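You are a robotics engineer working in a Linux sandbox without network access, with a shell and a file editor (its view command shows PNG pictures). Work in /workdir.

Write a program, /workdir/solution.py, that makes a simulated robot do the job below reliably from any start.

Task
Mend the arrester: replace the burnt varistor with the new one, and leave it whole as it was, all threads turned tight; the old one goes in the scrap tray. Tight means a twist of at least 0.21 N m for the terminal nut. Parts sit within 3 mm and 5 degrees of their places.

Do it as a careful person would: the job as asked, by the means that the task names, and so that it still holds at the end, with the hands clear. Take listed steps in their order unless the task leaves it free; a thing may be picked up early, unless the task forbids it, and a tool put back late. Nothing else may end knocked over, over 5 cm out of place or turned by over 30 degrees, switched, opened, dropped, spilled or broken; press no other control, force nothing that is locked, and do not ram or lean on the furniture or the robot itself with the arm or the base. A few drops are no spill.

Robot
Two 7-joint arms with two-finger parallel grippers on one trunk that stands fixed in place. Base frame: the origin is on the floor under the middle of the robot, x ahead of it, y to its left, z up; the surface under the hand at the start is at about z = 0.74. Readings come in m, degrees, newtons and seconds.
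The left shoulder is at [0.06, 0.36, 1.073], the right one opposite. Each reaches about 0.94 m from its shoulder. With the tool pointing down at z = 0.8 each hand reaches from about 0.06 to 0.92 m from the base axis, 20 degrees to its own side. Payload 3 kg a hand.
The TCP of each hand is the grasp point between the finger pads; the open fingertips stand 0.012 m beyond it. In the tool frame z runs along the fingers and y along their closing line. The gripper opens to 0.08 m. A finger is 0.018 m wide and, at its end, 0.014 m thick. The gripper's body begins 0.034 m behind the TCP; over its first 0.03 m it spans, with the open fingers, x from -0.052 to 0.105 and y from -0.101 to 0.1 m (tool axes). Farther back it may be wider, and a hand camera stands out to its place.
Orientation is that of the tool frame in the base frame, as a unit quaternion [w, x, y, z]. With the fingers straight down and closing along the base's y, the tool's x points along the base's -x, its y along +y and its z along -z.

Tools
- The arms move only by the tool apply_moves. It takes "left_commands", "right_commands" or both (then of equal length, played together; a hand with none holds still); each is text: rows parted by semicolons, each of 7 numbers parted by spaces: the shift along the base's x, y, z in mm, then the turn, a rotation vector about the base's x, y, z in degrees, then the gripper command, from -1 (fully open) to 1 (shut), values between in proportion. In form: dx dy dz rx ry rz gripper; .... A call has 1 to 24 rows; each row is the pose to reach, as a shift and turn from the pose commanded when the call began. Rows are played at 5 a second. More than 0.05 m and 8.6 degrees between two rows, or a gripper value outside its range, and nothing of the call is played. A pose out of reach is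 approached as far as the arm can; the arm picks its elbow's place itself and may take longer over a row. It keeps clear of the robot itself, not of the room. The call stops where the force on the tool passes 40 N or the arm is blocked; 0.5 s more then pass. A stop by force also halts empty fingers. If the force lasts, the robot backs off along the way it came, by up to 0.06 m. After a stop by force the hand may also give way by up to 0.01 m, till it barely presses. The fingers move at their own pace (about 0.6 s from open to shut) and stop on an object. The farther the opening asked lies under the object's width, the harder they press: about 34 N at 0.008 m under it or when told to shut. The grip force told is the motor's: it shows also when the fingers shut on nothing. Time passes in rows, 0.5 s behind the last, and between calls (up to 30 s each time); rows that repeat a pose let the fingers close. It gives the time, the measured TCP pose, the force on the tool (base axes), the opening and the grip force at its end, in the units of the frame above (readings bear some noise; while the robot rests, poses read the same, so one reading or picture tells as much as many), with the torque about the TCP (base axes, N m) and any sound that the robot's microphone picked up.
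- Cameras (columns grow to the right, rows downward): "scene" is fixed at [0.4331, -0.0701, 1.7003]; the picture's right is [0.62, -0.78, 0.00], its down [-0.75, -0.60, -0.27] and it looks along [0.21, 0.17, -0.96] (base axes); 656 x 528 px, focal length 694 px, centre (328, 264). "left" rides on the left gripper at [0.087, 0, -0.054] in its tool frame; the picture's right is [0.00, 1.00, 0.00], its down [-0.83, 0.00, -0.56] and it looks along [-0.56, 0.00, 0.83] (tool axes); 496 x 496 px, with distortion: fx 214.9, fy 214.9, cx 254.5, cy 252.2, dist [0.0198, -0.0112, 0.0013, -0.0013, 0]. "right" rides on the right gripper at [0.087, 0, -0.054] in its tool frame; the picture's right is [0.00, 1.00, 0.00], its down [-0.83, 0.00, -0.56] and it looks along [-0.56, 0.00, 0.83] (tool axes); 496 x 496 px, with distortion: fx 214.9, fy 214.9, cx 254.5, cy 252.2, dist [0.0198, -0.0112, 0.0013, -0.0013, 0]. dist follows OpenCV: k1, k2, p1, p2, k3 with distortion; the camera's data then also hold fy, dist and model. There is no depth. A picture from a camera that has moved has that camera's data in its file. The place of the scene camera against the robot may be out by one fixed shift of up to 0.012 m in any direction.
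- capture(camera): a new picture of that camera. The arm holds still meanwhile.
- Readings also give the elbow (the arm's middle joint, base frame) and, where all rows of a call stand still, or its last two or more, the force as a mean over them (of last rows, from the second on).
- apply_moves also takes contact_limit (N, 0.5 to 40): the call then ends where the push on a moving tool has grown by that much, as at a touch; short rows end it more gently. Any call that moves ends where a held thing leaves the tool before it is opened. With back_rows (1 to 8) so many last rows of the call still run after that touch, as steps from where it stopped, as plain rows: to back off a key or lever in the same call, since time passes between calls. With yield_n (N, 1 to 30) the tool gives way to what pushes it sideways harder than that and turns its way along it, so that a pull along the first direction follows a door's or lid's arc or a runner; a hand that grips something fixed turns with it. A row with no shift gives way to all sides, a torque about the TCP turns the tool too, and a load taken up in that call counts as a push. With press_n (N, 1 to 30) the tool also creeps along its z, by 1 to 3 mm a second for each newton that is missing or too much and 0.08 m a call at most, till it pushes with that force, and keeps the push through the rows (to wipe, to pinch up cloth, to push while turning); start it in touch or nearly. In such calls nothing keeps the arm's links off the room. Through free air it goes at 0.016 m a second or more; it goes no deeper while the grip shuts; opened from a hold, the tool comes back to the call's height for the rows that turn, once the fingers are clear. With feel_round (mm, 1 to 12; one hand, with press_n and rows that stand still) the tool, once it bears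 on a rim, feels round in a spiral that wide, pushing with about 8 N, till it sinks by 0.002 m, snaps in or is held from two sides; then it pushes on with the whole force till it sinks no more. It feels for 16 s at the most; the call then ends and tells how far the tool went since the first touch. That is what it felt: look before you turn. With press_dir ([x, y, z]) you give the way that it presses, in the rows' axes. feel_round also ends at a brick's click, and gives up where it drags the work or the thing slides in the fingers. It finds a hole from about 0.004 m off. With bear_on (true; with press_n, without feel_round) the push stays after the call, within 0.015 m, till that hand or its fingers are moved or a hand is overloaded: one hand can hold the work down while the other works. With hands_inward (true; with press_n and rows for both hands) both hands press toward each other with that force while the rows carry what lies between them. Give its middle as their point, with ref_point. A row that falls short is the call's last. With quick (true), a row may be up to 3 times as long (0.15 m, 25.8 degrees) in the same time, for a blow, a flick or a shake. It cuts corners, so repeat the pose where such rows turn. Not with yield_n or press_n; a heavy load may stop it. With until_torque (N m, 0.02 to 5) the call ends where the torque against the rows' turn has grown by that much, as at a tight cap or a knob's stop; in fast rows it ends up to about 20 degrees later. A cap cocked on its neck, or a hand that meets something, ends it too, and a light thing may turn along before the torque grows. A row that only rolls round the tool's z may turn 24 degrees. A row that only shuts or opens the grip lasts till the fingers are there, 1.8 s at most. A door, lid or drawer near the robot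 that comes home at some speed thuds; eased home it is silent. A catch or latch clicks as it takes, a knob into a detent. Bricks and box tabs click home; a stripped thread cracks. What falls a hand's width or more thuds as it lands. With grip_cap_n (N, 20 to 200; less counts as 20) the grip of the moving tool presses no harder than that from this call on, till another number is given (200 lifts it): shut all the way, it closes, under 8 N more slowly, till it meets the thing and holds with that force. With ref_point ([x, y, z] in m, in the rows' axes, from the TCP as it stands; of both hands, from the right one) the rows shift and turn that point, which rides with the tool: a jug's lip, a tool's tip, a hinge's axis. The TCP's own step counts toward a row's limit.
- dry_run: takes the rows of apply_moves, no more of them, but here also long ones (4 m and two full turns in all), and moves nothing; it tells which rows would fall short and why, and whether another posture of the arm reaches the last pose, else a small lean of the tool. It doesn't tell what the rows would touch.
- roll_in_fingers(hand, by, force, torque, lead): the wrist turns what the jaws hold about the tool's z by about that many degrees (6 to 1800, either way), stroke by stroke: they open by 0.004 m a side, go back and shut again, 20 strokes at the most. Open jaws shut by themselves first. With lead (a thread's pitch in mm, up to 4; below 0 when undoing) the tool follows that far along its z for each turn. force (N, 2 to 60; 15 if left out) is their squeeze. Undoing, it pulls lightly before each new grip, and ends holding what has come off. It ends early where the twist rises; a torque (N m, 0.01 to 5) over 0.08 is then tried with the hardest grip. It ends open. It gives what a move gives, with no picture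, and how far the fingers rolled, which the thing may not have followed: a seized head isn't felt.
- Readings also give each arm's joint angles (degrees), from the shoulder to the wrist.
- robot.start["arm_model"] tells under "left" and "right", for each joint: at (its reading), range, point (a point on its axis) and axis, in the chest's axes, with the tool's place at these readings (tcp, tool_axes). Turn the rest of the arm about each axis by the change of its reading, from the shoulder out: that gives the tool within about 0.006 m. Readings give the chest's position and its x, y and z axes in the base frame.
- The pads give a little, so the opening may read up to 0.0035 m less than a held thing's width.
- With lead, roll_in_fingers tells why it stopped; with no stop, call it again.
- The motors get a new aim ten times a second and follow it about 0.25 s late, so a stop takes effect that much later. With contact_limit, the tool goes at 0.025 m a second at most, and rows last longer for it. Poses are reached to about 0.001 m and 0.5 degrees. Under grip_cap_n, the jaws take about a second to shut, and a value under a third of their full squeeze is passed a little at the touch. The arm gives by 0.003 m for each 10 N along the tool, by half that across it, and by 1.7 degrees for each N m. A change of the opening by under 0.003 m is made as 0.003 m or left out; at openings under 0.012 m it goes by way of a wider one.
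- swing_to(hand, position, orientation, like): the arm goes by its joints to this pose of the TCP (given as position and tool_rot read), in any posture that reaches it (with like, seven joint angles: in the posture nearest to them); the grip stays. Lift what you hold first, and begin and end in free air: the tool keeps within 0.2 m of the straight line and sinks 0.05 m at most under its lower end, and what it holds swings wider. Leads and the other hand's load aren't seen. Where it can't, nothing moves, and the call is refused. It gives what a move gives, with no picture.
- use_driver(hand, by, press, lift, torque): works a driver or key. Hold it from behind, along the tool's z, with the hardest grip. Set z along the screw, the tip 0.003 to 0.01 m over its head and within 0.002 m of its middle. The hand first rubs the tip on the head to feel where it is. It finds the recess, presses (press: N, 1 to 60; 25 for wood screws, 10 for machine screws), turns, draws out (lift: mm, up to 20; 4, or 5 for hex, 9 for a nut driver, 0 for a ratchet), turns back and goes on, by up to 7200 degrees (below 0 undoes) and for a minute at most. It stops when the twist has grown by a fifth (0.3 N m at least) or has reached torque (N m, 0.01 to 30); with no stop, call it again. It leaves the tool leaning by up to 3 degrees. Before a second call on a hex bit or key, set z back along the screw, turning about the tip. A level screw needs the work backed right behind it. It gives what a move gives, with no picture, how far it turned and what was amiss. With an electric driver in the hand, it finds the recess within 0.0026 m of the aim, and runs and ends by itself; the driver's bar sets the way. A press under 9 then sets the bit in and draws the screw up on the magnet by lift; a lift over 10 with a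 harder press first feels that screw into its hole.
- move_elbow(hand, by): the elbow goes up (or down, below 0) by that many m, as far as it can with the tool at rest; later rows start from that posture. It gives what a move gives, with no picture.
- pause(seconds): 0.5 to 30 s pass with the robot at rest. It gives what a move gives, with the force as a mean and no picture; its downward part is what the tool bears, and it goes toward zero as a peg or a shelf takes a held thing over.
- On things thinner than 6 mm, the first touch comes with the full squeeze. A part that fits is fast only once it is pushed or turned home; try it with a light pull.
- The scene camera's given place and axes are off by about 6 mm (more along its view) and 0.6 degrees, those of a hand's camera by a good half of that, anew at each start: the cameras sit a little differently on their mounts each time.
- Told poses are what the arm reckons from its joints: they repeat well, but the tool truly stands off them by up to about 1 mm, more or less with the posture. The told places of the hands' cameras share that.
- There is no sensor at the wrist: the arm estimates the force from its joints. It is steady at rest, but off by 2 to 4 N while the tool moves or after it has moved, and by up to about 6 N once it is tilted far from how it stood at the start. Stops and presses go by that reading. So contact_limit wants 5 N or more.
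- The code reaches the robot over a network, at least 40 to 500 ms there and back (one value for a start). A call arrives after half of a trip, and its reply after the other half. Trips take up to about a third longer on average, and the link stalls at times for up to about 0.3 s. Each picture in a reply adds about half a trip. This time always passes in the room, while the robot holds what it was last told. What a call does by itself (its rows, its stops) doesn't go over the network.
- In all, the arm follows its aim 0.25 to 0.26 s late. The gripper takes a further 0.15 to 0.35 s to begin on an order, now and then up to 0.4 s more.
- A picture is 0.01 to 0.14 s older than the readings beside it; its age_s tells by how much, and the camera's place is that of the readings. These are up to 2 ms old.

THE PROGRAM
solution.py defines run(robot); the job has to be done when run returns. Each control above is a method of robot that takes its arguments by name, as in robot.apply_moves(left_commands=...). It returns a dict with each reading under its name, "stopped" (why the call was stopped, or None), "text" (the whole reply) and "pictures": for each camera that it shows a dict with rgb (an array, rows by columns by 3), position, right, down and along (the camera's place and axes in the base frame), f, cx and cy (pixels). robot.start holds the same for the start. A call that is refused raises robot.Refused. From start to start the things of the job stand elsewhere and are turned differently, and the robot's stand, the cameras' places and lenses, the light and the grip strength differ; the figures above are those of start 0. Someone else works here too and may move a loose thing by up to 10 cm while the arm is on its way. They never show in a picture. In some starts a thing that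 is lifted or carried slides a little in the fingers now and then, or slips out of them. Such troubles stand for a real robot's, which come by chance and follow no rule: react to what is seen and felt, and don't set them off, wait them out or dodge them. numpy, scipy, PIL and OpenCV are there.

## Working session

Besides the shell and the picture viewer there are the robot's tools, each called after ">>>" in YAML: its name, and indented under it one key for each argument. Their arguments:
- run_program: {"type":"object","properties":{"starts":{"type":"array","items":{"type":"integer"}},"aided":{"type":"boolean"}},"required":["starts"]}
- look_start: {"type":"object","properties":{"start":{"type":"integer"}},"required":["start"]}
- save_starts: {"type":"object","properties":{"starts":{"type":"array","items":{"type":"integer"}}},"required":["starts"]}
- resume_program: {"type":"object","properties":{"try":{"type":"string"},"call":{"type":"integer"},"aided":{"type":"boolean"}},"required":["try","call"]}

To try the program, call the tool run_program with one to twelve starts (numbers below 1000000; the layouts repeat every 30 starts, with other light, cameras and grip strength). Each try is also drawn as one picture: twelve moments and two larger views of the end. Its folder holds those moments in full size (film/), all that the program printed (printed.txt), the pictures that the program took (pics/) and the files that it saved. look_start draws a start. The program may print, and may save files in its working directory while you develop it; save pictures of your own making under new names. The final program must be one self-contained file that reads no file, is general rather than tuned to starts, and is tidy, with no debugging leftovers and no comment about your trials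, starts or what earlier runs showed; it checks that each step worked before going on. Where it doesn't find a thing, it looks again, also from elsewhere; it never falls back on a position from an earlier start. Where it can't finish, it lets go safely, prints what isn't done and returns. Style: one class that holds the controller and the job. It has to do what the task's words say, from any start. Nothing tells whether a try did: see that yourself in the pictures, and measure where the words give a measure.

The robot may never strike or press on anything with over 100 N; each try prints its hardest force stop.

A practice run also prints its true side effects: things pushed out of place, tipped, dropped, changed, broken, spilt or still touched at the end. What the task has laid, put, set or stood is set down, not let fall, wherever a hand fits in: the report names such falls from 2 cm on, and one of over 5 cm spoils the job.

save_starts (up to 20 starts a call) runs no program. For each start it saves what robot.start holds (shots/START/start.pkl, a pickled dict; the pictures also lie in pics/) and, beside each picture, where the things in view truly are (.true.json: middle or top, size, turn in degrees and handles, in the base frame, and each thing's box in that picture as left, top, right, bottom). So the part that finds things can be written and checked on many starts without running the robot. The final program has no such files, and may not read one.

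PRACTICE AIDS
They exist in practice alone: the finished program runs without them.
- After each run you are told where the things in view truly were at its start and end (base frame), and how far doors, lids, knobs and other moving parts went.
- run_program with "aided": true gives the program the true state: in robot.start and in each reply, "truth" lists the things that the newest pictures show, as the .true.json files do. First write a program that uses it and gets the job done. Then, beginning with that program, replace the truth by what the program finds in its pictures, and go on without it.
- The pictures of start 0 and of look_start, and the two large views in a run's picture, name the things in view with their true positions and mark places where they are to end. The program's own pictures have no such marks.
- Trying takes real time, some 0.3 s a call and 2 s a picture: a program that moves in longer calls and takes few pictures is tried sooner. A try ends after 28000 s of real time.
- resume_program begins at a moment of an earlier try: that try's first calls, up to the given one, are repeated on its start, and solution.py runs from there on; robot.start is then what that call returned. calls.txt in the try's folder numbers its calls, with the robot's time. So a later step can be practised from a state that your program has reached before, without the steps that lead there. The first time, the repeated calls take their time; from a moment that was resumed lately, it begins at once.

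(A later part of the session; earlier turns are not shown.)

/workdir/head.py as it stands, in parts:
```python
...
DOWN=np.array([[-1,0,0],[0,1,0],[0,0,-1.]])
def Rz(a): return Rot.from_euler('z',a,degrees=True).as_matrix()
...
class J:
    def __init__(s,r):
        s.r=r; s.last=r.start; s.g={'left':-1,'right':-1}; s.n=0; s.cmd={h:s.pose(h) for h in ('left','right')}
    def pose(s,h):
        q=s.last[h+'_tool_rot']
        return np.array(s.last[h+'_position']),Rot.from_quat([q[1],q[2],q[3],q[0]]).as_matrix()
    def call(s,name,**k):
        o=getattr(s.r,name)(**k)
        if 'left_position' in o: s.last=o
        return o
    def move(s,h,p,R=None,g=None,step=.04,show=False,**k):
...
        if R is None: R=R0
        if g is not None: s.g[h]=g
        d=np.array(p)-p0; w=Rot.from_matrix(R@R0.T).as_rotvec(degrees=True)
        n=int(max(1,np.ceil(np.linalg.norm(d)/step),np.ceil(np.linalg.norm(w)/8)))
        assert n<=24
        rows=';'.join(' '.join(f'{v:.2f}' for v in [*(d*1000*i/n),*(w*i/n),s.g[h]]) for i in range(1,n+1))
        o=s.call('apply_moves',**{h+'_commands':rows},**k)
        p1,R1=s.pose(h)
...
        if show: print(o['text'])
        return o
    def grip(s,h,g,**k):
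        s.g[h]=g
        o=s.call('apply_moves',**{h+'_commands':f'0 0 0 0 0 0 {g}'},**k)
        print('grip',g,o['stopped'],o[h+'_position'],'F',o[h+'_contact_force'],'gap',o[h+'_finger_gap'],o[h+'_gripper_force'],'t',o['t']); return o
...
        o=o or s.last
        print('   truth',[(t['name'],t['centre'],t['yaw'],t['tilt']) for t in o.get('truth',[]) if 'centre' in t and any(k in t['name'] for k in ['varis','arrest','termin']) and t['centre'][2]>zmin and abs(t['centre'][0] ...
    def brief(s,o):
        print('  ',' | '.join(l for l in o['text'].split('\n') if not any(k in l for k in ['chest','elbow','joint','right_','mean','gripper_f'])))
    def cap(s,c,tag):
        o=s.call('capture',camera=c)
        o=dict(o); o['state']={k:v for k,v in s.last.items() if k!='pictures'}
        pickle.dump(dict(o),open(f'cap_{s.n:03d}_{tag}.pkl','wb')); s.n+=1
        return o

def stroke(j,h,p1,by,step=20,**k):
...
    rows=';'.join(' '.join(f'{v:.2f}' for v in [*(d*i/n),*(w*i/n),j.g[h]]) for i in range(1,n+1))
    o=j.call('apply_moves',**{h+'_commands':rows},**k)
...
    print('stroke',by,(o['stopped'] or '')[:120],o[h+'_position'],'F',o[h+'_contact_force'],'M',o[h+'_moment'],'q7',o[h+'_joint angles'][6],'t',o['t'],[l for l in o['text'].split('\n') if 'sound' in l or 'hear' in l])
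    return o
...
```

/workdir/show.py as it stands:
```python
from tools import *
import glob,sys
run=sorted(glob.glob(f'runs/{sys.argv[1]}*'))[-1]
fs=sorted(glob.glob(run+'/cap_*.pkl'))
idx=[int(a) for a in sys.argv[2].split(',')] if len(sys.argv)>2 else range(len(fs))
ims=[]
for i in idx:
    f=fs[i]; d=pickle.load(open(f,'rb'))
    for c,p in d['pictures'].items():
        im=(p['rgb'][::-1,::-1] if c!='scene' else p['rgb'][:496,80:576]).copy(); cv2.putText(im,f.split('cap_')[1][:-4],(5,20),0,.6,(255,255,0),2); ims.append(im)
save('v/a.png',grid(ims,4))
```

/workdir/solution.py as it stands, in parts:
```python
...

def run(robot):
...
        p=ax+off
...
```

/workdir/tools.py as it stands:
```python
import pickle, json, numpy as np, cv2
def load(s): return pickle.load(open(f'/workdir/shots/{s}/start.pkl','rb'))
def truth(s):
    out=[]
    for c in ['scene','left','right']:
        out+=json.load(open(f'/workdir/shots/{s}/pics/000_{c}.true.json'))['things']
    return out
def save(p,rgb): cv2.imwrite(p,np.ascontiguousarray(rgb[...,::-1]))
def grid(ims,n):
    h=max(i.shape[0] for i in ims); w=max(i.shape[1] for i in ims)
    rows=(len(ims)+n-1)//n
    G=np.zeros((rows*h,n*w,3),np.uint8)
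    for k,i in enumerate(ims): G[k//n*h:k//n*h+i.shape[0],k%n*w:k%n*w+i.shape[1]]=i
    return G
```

>>> run_program:
  starts: [0]
  aided: true

```text
start 0: the program ran to its end; ended at 176 s after 96 calls; force stops 0; side effects: none; picture: runs/008_start0/film.png
truly, at the start (base frame, m): varistor middle [0.677, 0.212, 0.751], turned 163.0 degrees; arrester housing middle [0.7, 0.08, 0.815], turned -90.0 degrees; terminal nut middle [0.7, 0.08, 0.876], turned -90.0 degrees; scrap tray top [0.679, -0.126, 0.743], turned -114.0 degrees; tail resistor middle [0.705, -0.32, 0.787], turned -75.0 degrees; blue capacitor middle [0.79, -0.32, 0.787], turned -102.0 degrees; connecting cup middle [0.62, -0.32, 0.757], turned -98.0 degrees; scrap tray middle [0.679, -0.126, 0.757], turned -114.0 degrees; support insulator middle [0.79, -0.4, 0.787], turned -82.0 degrees; connecting cup middle [0.62, -0.4, 0.757], turned -70.0 degrees; connecting cup middle [0.705, -0.4, 0.757], turned -105.0 degrees; yellow capacitor middle [0.79, -0.48, 0.787], turned -95.0 degrees; connecting cup middle [0.62, -0.48, 0.757], turned -90.0 degrees; connecting cup middle [0.705, -0.48, 0.757], turned -80.0 degrees
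truly, at the end (base frame, m): varistor middle [0.7, 0.08, 0.783], turned -90.0 degrees; varistor middle [0.7, 0.08, 0.805], turned -90.0 degrees; varistor middle [0.677, 0.212, 0.751], turned 163.0 degrees; varistor middle [0.581, 0.08, 0.751], turned -90.0 degrees; arrester housing middle [0.539, 0.202, 0.791], turned -124.0 degrees; terminal nut middle [0.579, 0.0, 0.749], turned -144.0 degrees; burnt varistor middle [0.7, 0.08, 0.827], turned -90.0 degrees; scrap tray top [0.679, -0.126, 0.743], turned -114.0 degrees; leaflet middle [0.921, 0.029, 0.873], turned -96.0 degrees; scrap tray middle [0.679, -0.126, 0.757], turned -114.0 degrees; connecting cup middle [0.62, -0.32, 0.757], turned -98.0 degrees; connecting cup middle [0.62, -0.4, 0.757], turned -70.0 degrees; tail resistor middle [0.705, -0.32, 0.787], turned -75.0 degrees; connecting cup middle [0.62, -0.48, 0.757], turned -90.0 degrees; connecting cup middle [0.705, -0.4, 0.757], turned -105.0 degrees; blue capacitor middle [0.79, -0.32, 0.787], turned -102.0 degrees
housing', [0.541, 0.201, 0.791], -124.0, 0), ('terminal nut', [0.579, 0.0, 0.749], -144.0, 0), ('burnt varistor', [0.7, 0.08, 0.827], -90.0, 0)]
move left [0.7  0.08 0.91] err [ 0.4 -0.1  0. ] [-0.11 -0.11  0.11] None F [-0.9, 0.0, -0.7] gap 0.0301 t 158.1 []
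   truth [('varistor', [0.7, 0.08, 0.783], -90.0, 0), ('varistor', [0.7, 0.08, 0.805], -90.0, 0), ('varistor', [0.677, 0.212, 0.751], 163.0, 0), ('varistor', [0.701, 0.08, 0.905], -90.0, 0), ('arrester housing', [0.541, 0.201, 0.791], -124.0, 0), ('terminal nut', [0.579, 0.0, 0.749], -144.0, 0), ('burnt varistor', [0.7, 0.08, 0.827], -90.0, 0)]
move left [0.58 0.08 0.91] err [-0.4  0.1  0.4] [0.23 0.   0.11] None F [0.1, 1.1, -1.2] gap 0.0301 t 160.6 []
move left [0.58 0.08 0.77] err [ 0.5  0.1 -0.2] [-0.11 -0.11  0.11] None F [-0.4, 0.4, -0.1] gap 0.0301 t 162.1 []
move left [0.58 0.08 0.75] err [0.3 0.2 5.4] [-0.11  0.    0.11] stopped in row 10 (left hand): the force on the tool changed by as much as was asked; the commanded pose now lies on the row's line, as far along as the tool got F [-0.8, -0.2, 1.8] gap 0.0301 t 164.8 []
grip -0.2 None [0.5803, 0.0802, 0.7554] F [-0.8, -0.4, 1.7] gap 0.0479 0.0 t 165.9
move left [0.58 0.08 0.92] err [-0.3  0.  -0.3] [ 0.    0.11 -0.46] None F [-1.0, -0.3, -0.1] gap 0.0479 t 167.6 []
move left [0.7  0.08 0.92] err [-0.6 -0.3  0.6] [0.11 0.34 0.  ] None F [-1.1, -0.8, -0.1] gap 0.0479 t 169.1 []
   truth [('varistor', [0.7, 0.08, 0.783], -90.0, 0), ('varistor', [0.7, 0.08, 0.805], -90.0, 0), ('varistor', [0.677, 0.212, 0.751], 163.0, 0), ('varistor', [0.581, 0.08, 0.751], -90.0, 0), ('arrester housing', [0.539, 0.202, 0.791], -124.0, 0), ('terminal nut', [0.579, 0.0, 0.749], -144.0, 0), ('burnt varistor', [0.7, 0.08, 0.827], -90.0, 0)]
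move left [0.7   0.08  0.855] err [ 0.1  0.2 -1.2] [-0.34  0.    0.11] None F [0.1, -1.3, 1.4] gap 0.0479 t 171.6 []
move left [0.7   0.08  0.831] err [ 0.5 -0.3 11.2] [ 0.   -0.46  0.11] stopped in row 17 (left hand): the force on the tool changed by as much as was asked; the commanded pose now lies on the row's line, as far along as the tool got F [-1.3, -0.8, 0.6] gap 0.0479 t 175.8 []
   truth [('varistor', [0.7, 0.08, 0.783], -90.0, 0), ('varistor', [0.7, 0.08, 0.805], -90.0, 0), ('varistor', [0.677, 0.212, 0.751], 163.0, 0), ('varistor', [0.581, 0.08, 0.751], -90.0, 0), ('arrester housing', [0.539, 0.202, 0.791], -124.0, 0), ('terminal nut', [0.579, 0.0, 0.749], -144.0, 0), ('burnt varistor', [0.7, 0.08, 0.827], -90.0, 0)]
```

```bash
cd /workdir; grep -v "^move" runs/008_start0/printed.txt | head -n 62 | cut -c1-600 | grep -v "grip 0.1\|stroke -240"; python3 show.py 008 0,1,2,3
```

```text
{'stopped': None, 'text': 'left hand would fall short: row 2, 3 (row 2: the arm is stretched; short by 0.238 m and 0.0 degrees; another posture of the arm reaches the last pose)', 'left hand would fall short': 'row 2, 3 (row 2: the arm is stretched; short by 0.238 m and 0.0 degrees; another posture of the arm reaches the last pose)', 'truth': [{'name': 'varistor', 'centre': [0.677, 0.212, 0.751], 'size': [0.03, 0.03, 0.022], 'yaw': 163.0, 'tilt': 0, 'foot_top_z': [0.74, 0.762]}, {'name': 'arrester housing', 'centre': [0.7, 0.08, 0.815], 'size': [0.066, 0.066, 0.103], 'yaw': -90.0, 'tilt': 0, '
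grip 1 None [0.6999, 0.0801, 0.8815] F [0.1, -0.9, 0.6] gap 0.0311 33.9 t 23.9
stroke 1.0 None [0.6999, 0.0801, 0.8815] F [-0.1, -0.6, 3.2] M [0.13, 0.13, -0.07] gap 0.0311 q7 -153.4 t 25.0
stroke 1.0 None [0.6999, 0.0801, 0.8815] F [-0.6, 1.0, 3.1] M [-0.07, -0.02, 0.06] gap 0.0311 q7 -152.5 t 26.2
stroke 1.0 None [0.6999, 0.0801, 0.8815] F [-0.8, 0.5, 4.9] M [-0.17, -0.02, 0.01] gap 0.0311 q7 -151.6 t 27.3
stroke 1.0 None [0.6999, 0.0801, 0.8815] F [-4.3, 3.7, 9.1] M [-0.13, 0.11, 0.01] gap 0.0311 q7 -150.6 t 28.4
stroke 1.0 None [0.6999, 0.0801, 0.8815] F [-6.4, 4.3, 11.8] M [-0.1, 0.03, 0.02] gap 0.0311 q7 -149.6 t 29.6
stroke 1.0 None [0.6999, 0.0801, 0.8815] F [-4.3, 4.2, 9.8] M [-0.05, 0.21, -0.04] gap 0.0311 q7 -148.6 t 30.8
stroke 234 None [0.7002, 0.0802, 0.8824] F [-7.5, 2.4, 12.1] M [-0.04, 0.03, 0.14] gap 0.0311 q7 65.4 t 33.9
grip 1 None [0.7005, 0.0801, 0.8795] F [-3.2, 2.2, 7.2] gap 0.0315 34.0 t 40.3
stroke 240 None [0.6997, 0.0795, 0.8806] F [1.1, -2.0, 4.5] M [-0.07, 0.27, -0.09] gap 0.0315 q7 65.7 t 43.4
grip 1 None [0.7, 0.08, 0.883] F [0.5, 1.2, 0.5] gap 0.0311 33.8 t 49.7
stroke 240 None [0.6999, 0.0799, 0.8841] F [0.5, -1.0, 0.4] M [0.07, 0.06, 0.01] gap 0.0311 q7 66.5 t 52.9
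grip 1 None [0.7007, 0.0799, 0.8833] F [0.3, 0.6, 0.5] gap 0.0311 33.9 t 59.3
stroke 240 None [0.6996, 0.0796, 0.8848] F [1.4, -2.2, -1.0] M [0.2, 0.11, -0.06] gap 0.0311 q7 66.5 t 62.5
grip 1 None [0.6997, 0.0801, 0.8853] F [-1.0, -1.9, 0.2] gap 0.0315 34.1 t 68.2
stroke 240 None [0.7005, 0.0806, 0.8864] F [-1.8, -0.7, 3.0] M [0.06, -0.02, -0.1] gap 0.0315 q7 66.1 t 71.7
grip 1 None [0.6997, 0.0801, 0.8859] F [-0.5, 2.3, 0.6] gap 0.0311 33.9 t 77.6
stroke 240 None [0.7002, 0.0803, 0.8871] F [0.7, 2.7, 0.3] M [-0.3, -0.22, -0.02] gap 0.0311 q7 66.2 t 80.7
grip 1 None [0.7002, 0.0802, 0.8867] F [-1.1, -1.5, 0.3] gap 0.0311 34.3 t 86.5
stroke 240 None [0.7, 0.0802, 0.888] F [-1.3, 0.2, 1.7] M [-0.19, -0.13, 0.02] gap 0.0311 q7 66.6 t 89.7
grip 1 None [0.7003, 0.0797, 0.8881] F [-0.4, 0.1, 0.3] gap 0.0315 34.0 t 95.4
stroke 240 None [0.7, 0.0796, 0.8892] F [1.9, -0.1, 1.7] M [-0.36, -0.22, -0.04] gap 0.0315 q7 66.9 t 98.5
   truth [('varistor', [0.677, 0.212, 0.751], 163.0, 0), ('arrester housing', [0.7, 0.081, 0.815], -124.0, 0), ('terminal nut', [0.7, 0.08, 0.884], 29.0, 0)]
grip 1 None [0.6995, 0.0802, 0.8889] F [-1.1, -3.1, 0.7] gap 0.0311 34.1 t 107.5
stroke 240 None [0.7002, 0.0804, 0.8899] F [-1.6, 0.1, -0.7] M [-0.16, -0.07, 0.09] gap 0.0311 q7 66.7 t 110.7
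   truth [('varistor', [0.677, 0.212, 0.751], 163.0, 0), ('arrester housing', [0.7, 0.081, 0.815], -124.0, 0), ('terminal nut', [0.7, 0.08, 0.885], -94.0, 2)]
   truth [('varistor', [0.677, 0.212, 0.751], 163.0, 0), ('arrester housing', [0.7, 0.081, 0.815], -124.0, 0), ('terminal nut', [0.7, 0.08, 0.916], -143.0, 1)]
   truth [('varistor', [0.677, 0.212, 0.751], 163.0, 0), ('arrester housing', [0.7, 0.081, 0.815], -124.0, 0), ('terminal nut', [0.579, 0.0, 0.749], -144.0, 0)]
grip 1 None [0.7001, 0.08, 0.858] F [-0.3, -0.8, 0.3] gap 0.0458 34.1 t 133.8
grip -1 None [0.5409, 0.1995, 0.834] F [-0.4, -0.2, 0.4] gap 0.0801 0.0 t 145.5
grip 1 None [0.6992, 0.0803, 0.8533] F [0.5, 0.1, 1.8] gap 0.0301 33.9 t 154.6
   truth [('varistor', [0.7, 0.08, 0.783], -90.0, 0), ('varistor', [0.7, 0.08, 0.805], -90.0, 0), ('varistor', [0.677, 0.212, 0.751], 163.0, 0), ('varistor', [0.7, 0.08, 0.849], -90.0, 0), ('arrester housing', [0.541, 0.201, 0.791], -124.0, 0), ('terminal nut', [0.579, 0.0, 0.749], -144.0, 0), ('burnt varistor', [0.7, 0.08, 0.827], -90.0, 0)]
   truth [('varistor', [0.7, 0.08, 0.783], -90.0, 0), ('varistor', [0.7, 0.08, 0.805], -90.0, 0), ('varistor', [0.677, 0.212, 0.751], 163.0, 0), ('varistor', [0.701, 0.08, 0.905], -90.0, 0), ('arrester housing', [0.541, 0.201, 0.791], -124.0, 0), ('terminal nut', [0.579, 0.0, 0.749], -144.0, 0), ('burnt varistor', [0.7, 0.08, 0.827], -90.0, 0)]
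grip -0.2 None [0.5803, 0.0802, 0.7554] F [-0.8, -0.4, 1.7] gap 0.0479 0.0 t 165.9
   truth [('varistor', [0.7, 0.08, 0.783], -90.0, 0), ('varistor', [0.7, 0.08, 0.805], -90.0, 0), ('varistor', [0.677, 0.212, 0.751], 163.0, 0), ('varistor', [0.581, 0.08, 0.751], -90.0, 0), ('arrester housing', [0.539, 0.202, 0.791], -124.0, 0), ('terminal nut', [0.579, 0.0, 0.749], -144.0, 0), ('burnt varistor', [0.7, 0.08, 0.827], -90.0, 0)]
   truth [('varistor', [0.7, 0.08, 0.783], -90.0, 0), ('varistor', [0.7, 0.08, 0.805], -90.0, 0), ('varistor', [0.677, 0.212, 0.751], 163.0, 0), ('varistor', [0.581, 0.08, 0.751], -90.0, 0), ('arrester housing', [0.539, 0.202, 0.791], -124.0, 0), ('terminal nut', [0.579, 0.0, 0.749], -144.0, 0), ('burnt varistor', [0.7, 0.08, 0.827], -90.0, 0)]
```

View /workdir/v/a.png

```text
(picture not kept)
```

```bash
cd /workdir
python3 - <<'E'
s=open('head.py').read()
s=s.replace("s.n=0\n","s.n=0; s.cmd={h:s.pose(h) for h in ('left','right')}\n",1)
s=s.replace("""        p0,R0=s.pose(h)
        if R is None""","""        p0,R0=s.cmd[h]
        if R is None""")
s=s.replace("""        p1,R1=s.pose(h)
        print('move',h,np.round(p,4),'err',np.round((p1-p)*1000,1),np.round(Rot.from_matrix(R1@R.T).as_rotvec(degrees=True),2),o['stopped'],'F',o[h+'_contact_force'],'gap',o[h+'_finger_gap'],'t',o['t'],list(o.get('pictures',{})))
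""","""        p1,R1=s.pose(h)
        s.cmd[h]=(p1,R1) if o['stopped'] or 'press_n' in k else (np.array(p,float),R)
        print('move',np.round(p,4),'err',np.round((p1-p)*1000,1),(o['stopped'] or '')[:90],'F',o[h+'_contact_force'],'gap',o[h+'_finger_gap'],'t',o['t'])
""")
s=s.replace("""for t in o.get('truth',[]) if 'centre' in t and any(k in t['name'] for k in ['varis','arrest','termin'])])""","""for t in o.get('truth',[]) if 'centre' in t and any(k in t['name'] for k in ['varis','arrest','termin']) and t['centre'][2]>zmin and abs(t['centre'][0]-.7)+abs(t['centre'][1]-.08)<.03])""").replace("def tr(s,o=None):","def tr(s,o=None,zmin=.81):")
s=s.replace("['chest','elbow','joint ang','right_']","['chest','elbow','joint','right_','mean','gripper_f']")
s+='''
def stroke(j,h,p1,by,step=20,**k):
    p0,R0=j.cmd[h]; d=(np.array(p1)-p0)*1000; n=int(np.ceil(abs(by)/step))
    w=np.array([0,0,1.])*by
    rows=';'.join(' '.join(f'{v:.2f}' for v in [*(d*i/n),*(w*i/n),j.g[h]]) for i in range(1,n+1))
    o=j.call('apply_moves',**{h+'_commands':rows},**k)
    j.cmd[h]=j.pose(h) if o['stopped'] or 'press_n' in k else (np.array(p1,float),Rz(by)@R0)
    print('stroke',by,(o['stopped'] or '')[:120],o[h+'_position'],'F',o[h+'_contact_force'],'M',o[h+'_moment'],'q7',o[h+'_joint angles'][6],'t',o['t'],[l for l in o['text'].split('\\n') if 'sound' in l or 'hear' in l])
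    return o
def feel(j,h,press=8,r=3,n=3):
    o=j.call('apply_moves',**{h+'_commands':';'.join([f'0 0 0 0 0 0 {j.g[h]}']*n)},press_n=press,feel_round=r)
    j.cmd[h]=j.pose(h); j.brief(o); return o
'''
open('head.py','w').write(s)
open('solution.py','w').write(s+'''
def run(robot):
    j=J(robot); ax=np.array([.7,.08]); L='left'; j.g[L]=-.2
    j.move(L,[*ax,.8435],DOWN); j.grip(L,1); j.tr(j.cap(L,'burntgrip'))
    j.move(L,[*ax,.915],DOWN,step=.005); j.tr(j.cap(L,'burntup'))
    j.move(L,[.665,-.11,.915],DOWN,step=.02); j.move(L,[.665,-.11,.785],DOWN); j.move(L,[.665,-.11,.755],DOWN,contact_limit=6,step=.002); j.grip(L,-.2)
    j.move(L,[.665,-.11,.92],DOWN); j.cap(L,'tray')
    j.move(L,[.677,.212,.92],Rz(-90)@DOWN,g=-.4); j.move(L,[.677,.212,.80]); j.cap(L,'new'); j.move(L,[.677,.212,.7555],step=.01); j.cap(L,'new'); j.grip(L,1); j.cap(L,'new')
    j.move(L,[.677,.212,.90]); j.move(L,[*ax,.90],DOWN); j.tr(j.cap(L,'newover'))
    for off in [(0,0),(.001,0),(0,.002),(-.002,-.002)]:
        p=ax+off
        print('OFFSET',off)
        j.move(L,[*p,.897],DOWN,step=.01)
        o=j.move(L,[*p,.878],DOWN,step=.002,contact_limit=6); j.tr(j.cap(L,'ins'))
        if o['stopped']: feel(j,L); j.tr(j.cap(L,'felt'))
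        j.move(L,[*j.cmd[L][0][:2],.90],step=.005)
''')
E
```

```text
(no output)
```

>>> resume_program:
  try: "runs/008_start0"
  call: 96
  aided: true

```text
start 0: the program ran to its end; ended at 238 s after 39 calls; force stops 0; side effects: arr block2 is still touched; picture: runs/009_start0/film.png
truly, at the start (base frame, m): varistor middle [0.677, 0.212, 0.751], turned 163.0 degrees; arrester housing middle [0.7, 0.08, 0.815], turned -90.0 degrees; terminal nut middle [0.7, 0.08, 0.876], turned -90.0 degrees; scrap tray top [0.679, -0.126, 0.743], turned -114.0 degrees; tail resistor middle [0.705, -0.32, 0.787], turned -75.0 degrees; blue capacitor middle [0.79, -0.32, 0.787], turned -102.0 degrees; connecting cup middle [0.62, -0.32, 0.757], turned -98.0 degrees; scrap tray middle [0.679, -0.126, 0.757], turned -114.0 degrees; support insulator middle [0.79, -0.4, 0.787], turned -82.0 degrees; connecting cup middle [0.62, -0.4, 0.757], turned -70.0 degrees; connecting cup middle [0.705, -0.4, 0.757], turned -105.0 degrees; yellow capacitor middle [0.79, -0.48, 0.787], turned -95.0 degrees; connecting cup middle [0.62, -0.48, 0.757], turned -90.0 degrees; connecting cup middle [0.705, -0.48, 0.757], turned -80.0 degrees
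truly, at the end (base frame, m): varistor middle [0.7, 0.08, 0.783], turned -90.0 degrees; varistor middle [0.7, 0.08, 0.805], turned -90.0 degrees; varistor middle [0.7, 0.079, 0.895], turned -106.0 degrees; varistor middle [0.581, 0.08, 0.751], turned -90.0 degrees; arrester housing middle [0.539, 0.202, 0.791], turned -124.0 degrees; terminal nut middle [0.579, 0.0, 0.749], turned -144.0 degrees; burnt varistor middle [0.665, -0.11, 0.754], turned -94.0 degrees; scrap tray top [0.679, -0.126, 0.743], turned -114.0 degrees; leaflet middle [0.921, 0.029, 0.873], turned -96.0 degrees; scrap tray middle [0.679, -0.126, 0.757], turned -114.0 degrees; connecting cup middle [0.62, -0.32, 0.757], turned -98.0 degrees; connecting cup middle [0.62, -0.4, 0.757], turned -70.0 degrees; tail resistor middle [0.705, -0.32, 0.787], turned -75.0 degrees; connecting cup middle [0.62, -0.48, 0.757], turned -90.0 degrees; connecting cup middle [0.705, -0.4, 0.757], turned -105.0 degrees; blue capacitor middle [0.79, -0.32, 0.787], turned -102.0 degrees
2 ] err [-0.3  0.6 -0.2]  F [-0.6, -0.6, 0.8] gap 0.0476 t 193.2
move [0.677 0.212 0.92 ] err [ 0.4 -0.1  0.1]  F [-0.2, -1.3, -0.6] gap 0.0556 t 196.6
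move [0.677 0.212 0.8  ] err [ 0.  -0.1  0. ]  F [0.6, 0.4, 0.7] gap 0.0556 t 197.9
move [0.677  0.212  0.7555] err [-0.2  0.2 -0.1]  F [0.2, -0.4, 1.3] gap 0.0556 t 200.0
grip 1 None [0.6768, 0.2123, 0.7554] F [0.2, -0.4, 1.2] gap 0.0297 33.9 t 202.2
move [0.677 0.212 0.9  ] err [-0.7  0.5  0.1]  F [0.6, -0.3, -0.3] gap 0.0297 t 204.1
move [0.7  0.08 0.9 ] err [-0.1 -0.8 -0.4]  F [-0.1, 2.1, 0.1] gap 0.0297 t 207.2
   truth [('varistor', [0.7, 0.079, 0.895], -107.0, 0)]
OFFSET (0, 0)
move [0.7   0.08  0.897] err [ 0.  -0.6  0. ]  F [1.0, -0.4, 0.1] gap 0.0297 t 208.5
move [0.7   0.08  0.878] err [-0.1 -0.3 -0.5]  F [0.1, 0.2, -0.1] gap 0.0297 t 211.2
   truth [('varistor', [0.7, 0.08, 0.873], -107.0, 0)]
move [0.7  0.08 0.9 ] err [ 0.1  0.2 -0.2]  F [-1.2, 0.0, -2.4] gap 0.0297 t 213.3
OFFSET (0.001, 0)
move [0.701 0.08  0.897] err [-0.6  0.  -0.4]  F [-1.1, -0.3, 0.0] gap 0.0297 t 214.2
move [0.701 0.08  0.878] err [-0.2  0.2 -0.6]  F [-0.9, -0.9, 0.4] gap 0.0297 t 216.9
   truth [('varistor', [0.701, 0.08, 0.873], -107.0, 0)]
move [0.701 0.08  0.9  ] err [-0.3  0.3  0. ]  F [-0.7, -0.5, -2.2] gap 0.0297 t 218.9
OFFSET (0, 0.002)
move [0.7   0.082 0.897] err [-0.5 -0.1 -0.1]  F [-0.5, -0.7, -0.7] gap 0.0297 t 219.9
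move [0.7   0.082 0.878] err [ 0.2 -1.3 -0.2]  F [1.2, -2.7, -0.1] gap 0.0297 t 222.6
   truth [('varistor', [0.7, 0.081, 0.873], -107.0, 0)]
move [0.7   0.082 0.9  ] err [-0.6  0.2 -0.7]  F [-0.5, 1.3, -1.8] gap 0.0297 t 224.7
OFFSET (-0.002, -0.002)
move [0.698 0.078 0.897] err [ 0.1 -0.2 -0.4]  F [-0.9, 2.0, -0.4] gap 0.0297 t 225.6
move [0.698 0.078 0.878] err [ 0.3 -0.2 13.3] stopped in row 6 (left hand): the force on the tool changed by as much as was asked; the c F [-0.2, 0.5, 2.0] gap 0.0297 t 227.4
   truth [('varistor', [0.698, 0.078, 0.887], -107.0, 0)]
   t: 234.1 | left_position: [0.6999, 0.0792, 0.842] | left_tool_rot: [0.003, -0.003, 1.0, -0.001] | left_contact_force: [0.6, -0.6, 0.7] | left_moment: [0.1, 0.04, 0.14] | left_finger_gap: 0.0297 | the left tool went since the first touch: [0.0004, 0.0001, -0.0335] | stopped in row 3 (left hand): it sank and bears again, or is held from two sides; the commanded pose is now the measured one
   truth [('varistor', [0.7, 0.079, 0.838], -107.0, 0)]
move [0.6999 0.0792 0.9   ] err [ 0.3 -0.1  0.1]  F [-0.6, -0.5, -1.8] gap 0.0297 t 237.6
```

```bash
cd /workdir; head -n 22 runs/009_start0/printed.txt | cut -c1-260;  python3 show.py 009 0,1,2,3,4,5,6,7
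```

```text
move [0.7    0.08   0.8435] err [0.  0.1 0.2]  F [0.8, -1.0, 0.7] gap 0.0479 t 177.0
grip 1 None [0.7, 0.0802, 0.8437] F [1.0, -0.9, 0.6] gap 0.029 34.2 t 178.8
   truth [('burnt varistor', [0.7, 0.08, 0.827], -90.0, 0)]
move [0.7   0.08  0.915] err [-0.1  0.3  0.2]  F [0.8, 0.0, -1.5] gap 0.029 t 182.8
   truth [('burnt varistor', [0.7, 0.08, 0.898], -90.0, 0)]
move [ 0.665 -0.11   0.915] err [0.  0.2 0. ]  F [-1.3, -0.2, -1.1] gap 0.0283 t 186.0
move [ 0.665 -0.11   0.785] err [-0.4  0.  -0.2]  F [-0.1, 0.0, 0.2] gap 0.0287 t 187.7
move [ 0.665 -0.11   0.755] err [ 0.   0.2 17.3] stopped in row 10 (left hand): the force on the tool changed by as much as was asked; the  F [-0.5, -2.1, 1.6] gap 0.0283 t 190.5
grip -0.2 None [0.665, -0.1098, 0.7723] F [-0.4, -2.1, 1.6] gap 0.0476 0.2 t 191.7
move [ 0.665 -0.11   0.92 ] err [-0.3  0.6 -0.2]  F [-0.6, -0.6, 0.8] gap 0.0476 t 193.2
move [0.677 0.212 0.92 ] err [ 0.4 -0.1  0.1]  F [-0.2, -1.3, -0.6] gap 0.0556 t 196.6
move [0.677 0.212 0.8  ] err [ 0.  -0.1  0. ]  F [0.6, 0.4, 0.7] gap 0.0556 t 197.9
move [0.677  0.212  0.7555] err [-0.2  0.2 -0.1]  F [0.2, -0.4, 1.3] gap 0.0556 t 200.0
grip 1 None [0.6768, 0.2123, 0.7554] F [0.2, -0.4, 1.2] gap 0.0297 33.9 t 202.2
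move [0.677 0.212 0.9  ] err [-0.7  0.5  0.1]  F [0.6, -0.3, -0.3] gap 0.0297 t 204.1
move [0.7  0.08 0.9 ] err [-0.1 -0.8 -0.4]  F [-0.1, 2.1, 0.1] gap 0.0297 t 207.2
   truth [('varistor', [0.7, 0.079, 0.895], -107.0, 0)]
OFFSET (0, 0)
move [0.7   0.08  0.897] err [ 0.  -0.6  0. ]  F [1.0, -0.4, 0.1] gap 0.0297 t 208.5
move [0.7   0.08  0.878] err [-0.1 -0.3 -0.5]  F [0.1, 0.2, -0.1] gap 0.0297 t 211.2
   truth [('varistor', [0.7, 0.08, 0.873], -107.0, 0)]
move [0.7  0.08 0.9 ] err [ 0.1  0.2 -0.2]  F [-1.2, 0.0, -2.4] gap 0.0297 t 213.3
```

View /workdir/v/a.png

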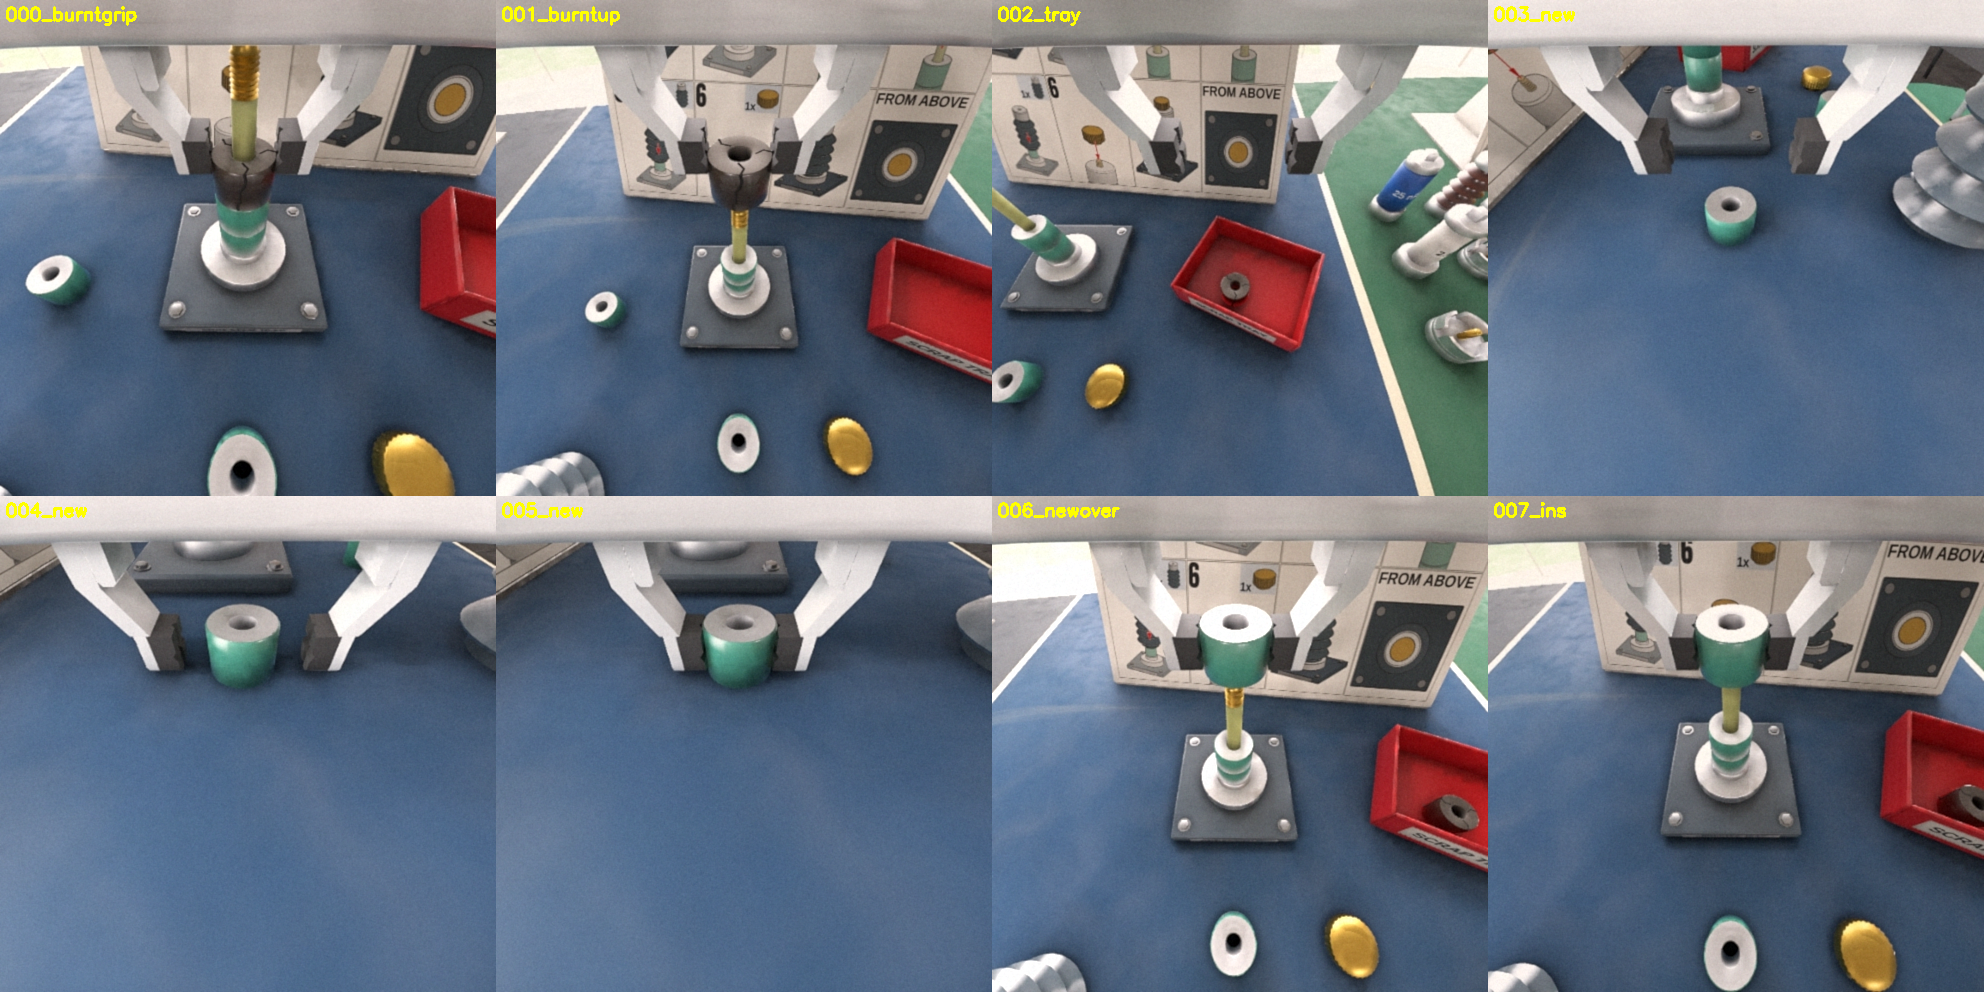

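```bash
cd /workdir
tail -n 2 runs/009_start0/calls.txt; cat head.py > solution.py; cat >> solution.py <<'E'
def run(robot):
    j=J(robot); ax=np.array([.7,.08]); L='left'; j.g[L]=1
    j.move(L,[*ax,.897],DOWN); j.move(L,[*ax,.8435],DOWN,step=.004,contact_limit=8); j.grip(L,-.2); j.tr(j.cap(L,'newon'))
    j.move(L,[*ax,.91],DOWN); j.move(L,[.581,.08,.91]); j.move(L,[.581,.08,.7555]); j.grip(L,1); j.move(L,[.581,.08,.90]); j.move(L,[*ax,.90])
    j.move(L,[*ax,.85],DOWN,step=.004,contact_limit=8); j.grip(L,-.2); j.tr(j.cap(L,'topon'))
    j.move(L,[*ax,.93],DOWN); j.move(L,[.539,.202,.93],g=-1); j.move(L,[.539,.202,.87]); j.cap(L,'hous'); j.move(L,[.539,.202,.834],step=.01); j.grip(L,1)
    j.move(L,[.539,.202,.98]); j.move(L,[*ax,.98],step=.02); j.tr(j.cap(L,'housover'))
    for off in [(0,0),(.002,0),(0,.003),(-.003,-.003)]:
        p=ax+off
        print('OFFSET',off)
        j.move(L,[*p,.965],DOWN,step=.01)
        for i in range(3):
            o=j.move(L,[*j.cmd[L][0][:2],.85],step=.005,contact_limit=6); j.tr(j.cap(L,'ins'))
            if o['left_position'][2]<.8605: break
            feel(j,L,r=4); j.tr(j.cap(L,'felt'))
            if j.cmd[L][0][2]<.8605: break
        if off[0]>=0: j.move(L,[*j.cmd[L][0][:2],.98],step=.01)
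    j.grip(L,-1); j.move(L,[*ax,.92],DOWN); j.tr(j.cap(L,'houson'))
    j.move(L,[.579,0,.92],g=-.2); j.move(L,[.579,0,.80]); j.cap(L,'nut'); j.move(L,[.579,0,.7538],step=.01); j.grip(L,1); j.move(L,[.579,0,.905]); j.move(L,[*ax,.905],Rz(45)@DOWN); j.tr(j.cap(L,'nutover'))
    for off in [(0,0),(.001,0),(0,.002),(-.002,-.002)]:
        p=ax+off
        print('OFFSET',off)
        j.move(L,[*p,.895],step=.01)
        o=j.move(L,[*p,.88],step=.001,contact_limit=6); j.tr(j.cap(L,'ins'))
        feel(j,L); j.tr(j.cap(L,'felt'))
        o=j.move(L,[*j.cmd[L][0][:2],.90],step=.002,contact_limit=8)
        if o['stopped']: break
E
```

```text
134 234.4 s capture
135 237.6 s apply_moves
```

>>> resume_program:
  try: "runs/009_start0"
  call: 135
  aided: true

```text
start 0: the program ran to its end; ended at 375 s after 72 calls; force stops 0; side effects: arr nut is still touched; picture: runs/010_start0/film.png
truly, at the start (base frame, m): varistor middle [0.677, 0.212, 0.751], turned 163.0 degrees; arrester housing middle [0.7, 0.08, 0.815], turned -90.0 degrees; terminal nut middle [0.7, 0.08, 0.876], turned -90.0 degrees; scrap tray top [0.679, -0.126, 0.743], turned -114.0 degrees; tail resistor middle [0.705, -0.32, 0.787], turned -75.0 degrees; blue capacitor middle [0.79, -0.32, 0.787], turned -102.0 degrees; connecting cup middle [0.62, -0.32, 0.757], turned -98.0 degrees; scrap tray middle [0.679, -0.126, 0.757], turned -114.0 degrees; support insulator middle [0.79, -0.4, 0.787], turned -82.0 degrees; connecting cup middle [0.62, -0.4, 0.757], turned -70.0 degrees; connecting cup middle [0.705, -0.4, 0.757], turned -105.0 degrees; yellow capacitor middle [0.79, -0.48, 0.787], turned -95.0 degrees; connecting cup middle [0.62, -0.48, 0.757], turned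 -90.0 degrees; connecting cup middle [0.705, -0.48, 0.757], turned -80.0 degrees
truly, at the end (base frame, m): arrester housing middle [0.7, 0.079, 0.815], turned -124.0 degrees; terminal nut middle [0.7, 0.08, 0.885], turned -102.0 degrees; burnt varistor middle [0.665, -0.109, 0.754], turned -90.0 degrees; scrap tray top [0.679, -0.126, 0.743], turned -114.0 degrees; leaflet middle [0.921, 0.029, 0.873], turned -96.0 degrees; scrap tray middle [0.679, -0.126, 0.757], turned -114.0 degrees; connecting cup middle [0.62, -0.32, 0.757], turned -98.0 degrees; connecting cup middle [0.62, -0.4, 0.757], turned -70.0 degrees; tail resistor middle [0.705, -0.32, 0.787], turned -75.0 degrees; connecting cup middle [0.62, -0.48, 0.757], turned -90.0 degrees; connecting cup middle [0.705, -0.4, 0.757], turned -105.0 degrees; blue capacitor middle [0.79, -0.32, 0.787], turned -102.0 degrees; connecting cup middle [0.705, -0.48, 0.757], turned -80.0 degrees; support insulator middle [0.79, -0.4, 0.787], turned -82.0 degrees; yellow capacitor middle [0.79, -0.48, 0.787], turned -95.0 degrees; spark guard middle [0.72, 0.515, 0.824], turned -90.0 degrees
9 0.9   ] err [ 0.6  0.1 -0.1]  F [1.3, 0.7, -0.3] gap 0.0311 t 346.6
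OFFSET (0.001, 0)
move [0.701 0.08  0.895] err [ 0.6  0.5 -0.5]  F [0.2, 0.6, 0.4] gap 0.0311 t 347.5
move [0.701 0.08  0.88 ] err [ 1.1  0.1 10.6] stopped in row 9 (left hand): the force on the tool changed by as much as was asked; the c F [0.5, 0.8, 1.4] gap 0.0311 t 350.1
   truth [('varistor', [0.7, 0.079, 0.827], -117.0, 0), ('varistor', [0.7, 0.079, 0.849], -90.0, 0), ('arrester housing', [0.7, 0.079, 0.815], -124.0, 0), ('terminal nut', [0.7, 0.078, 0.886], -105.0, 6)]
   t: 355.3 | left_position: [0.7018, 0.0817, 0.8896] | left_tool_rot: [0.002, -0.375, 0.927, 0.001] | left_contact_force: [1.0, -0.8, 2.0] | left_moment: [0.0, 0.04, 0.09] | left_finger_gap: 0.0311 | the left tool went since the first touch: [0.0001, 0.0017, -0.0015] | stopped in row 3 (left hand): it sank and bears again, or is held from two sides; the commanded pose is now the measured one
   truth [('varistor', [0.7, 0.079, 0.827], -117.0, 0), ('varistor', [0.7, 0.079, 0.849], -90.0, 0), ('arrester housing', [0.7, 0.079, 0.815], -124.0, 0), ('terminal nut', [0.7, 0.08, 0.885], -103.0, 0)]
move [0.7018 0.0817 0.9   ] err [0.5 0.2 0.3]  F [-1.1, -0.3, -1.5] gap 0.0311 t 357.6
OFFSET (0, 0.002)
move [0.7   0.082 0.895] err [ 0.   0.5 -0.7]  F [-0.5, -0.1, 0.2] gap 0.0311 t 358.5
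move [0.7   0.082 0.88 ] err [ 1.3 -0.6 10.5] stopped in row 7 (left hand): the force on the tool changed by as much as was asked; the c F [0.9, -1.1, 0.5] gap 0.0311 t 360.7
   truth [('varistor', [0.7, 0.079, 0.827], -117.0, 0), ('varistor', [0.7, 0.079, 0.849], -90.0, 0), ('arrester housing', [0.7, 0.079, 0.815], -124.0, 0), ('terminal nut', [0.7, 0.08, 0.885], -102.0, 0)]
   t: 372.9 | left_position: [0.7014, 0.0814, 0.89] | left_tool_rot: [-0.001, -0.37, 0.929, 0.0] | left_contact_force: [-1.3, 1.2, 0.9] | left_moment: [-0.05, -0.06, 0.03] | left_finger_gap: 0.0311 | the left tool went since the first touch: [0.0, -0.0001, -0.0005] | stopped in row 3 (left hand): it sank and bears again, or is held from two sides; the commanded pose is now the measured one
   truth [('varistor', [0.7, 0.079, 0.827], -117.0, 0), ('varistor', [0.7, 0.079, 0.849], -90.0, 0), ('arrester housing', [0.7, 0.079, 0.815], -124.0, 0), ('terminal nut', [0.7, 0.08, 0.885], -103.0, 0)]
move [0.7014 0.0814 0.9   ] err [ -0.1  -0.4 -10.3] stopped in row 4 (left hand): the force on the tool changed by as much as was asked; the c F [-1.8, 0.8, -0.9] gap 0.0311 t 374.9
```

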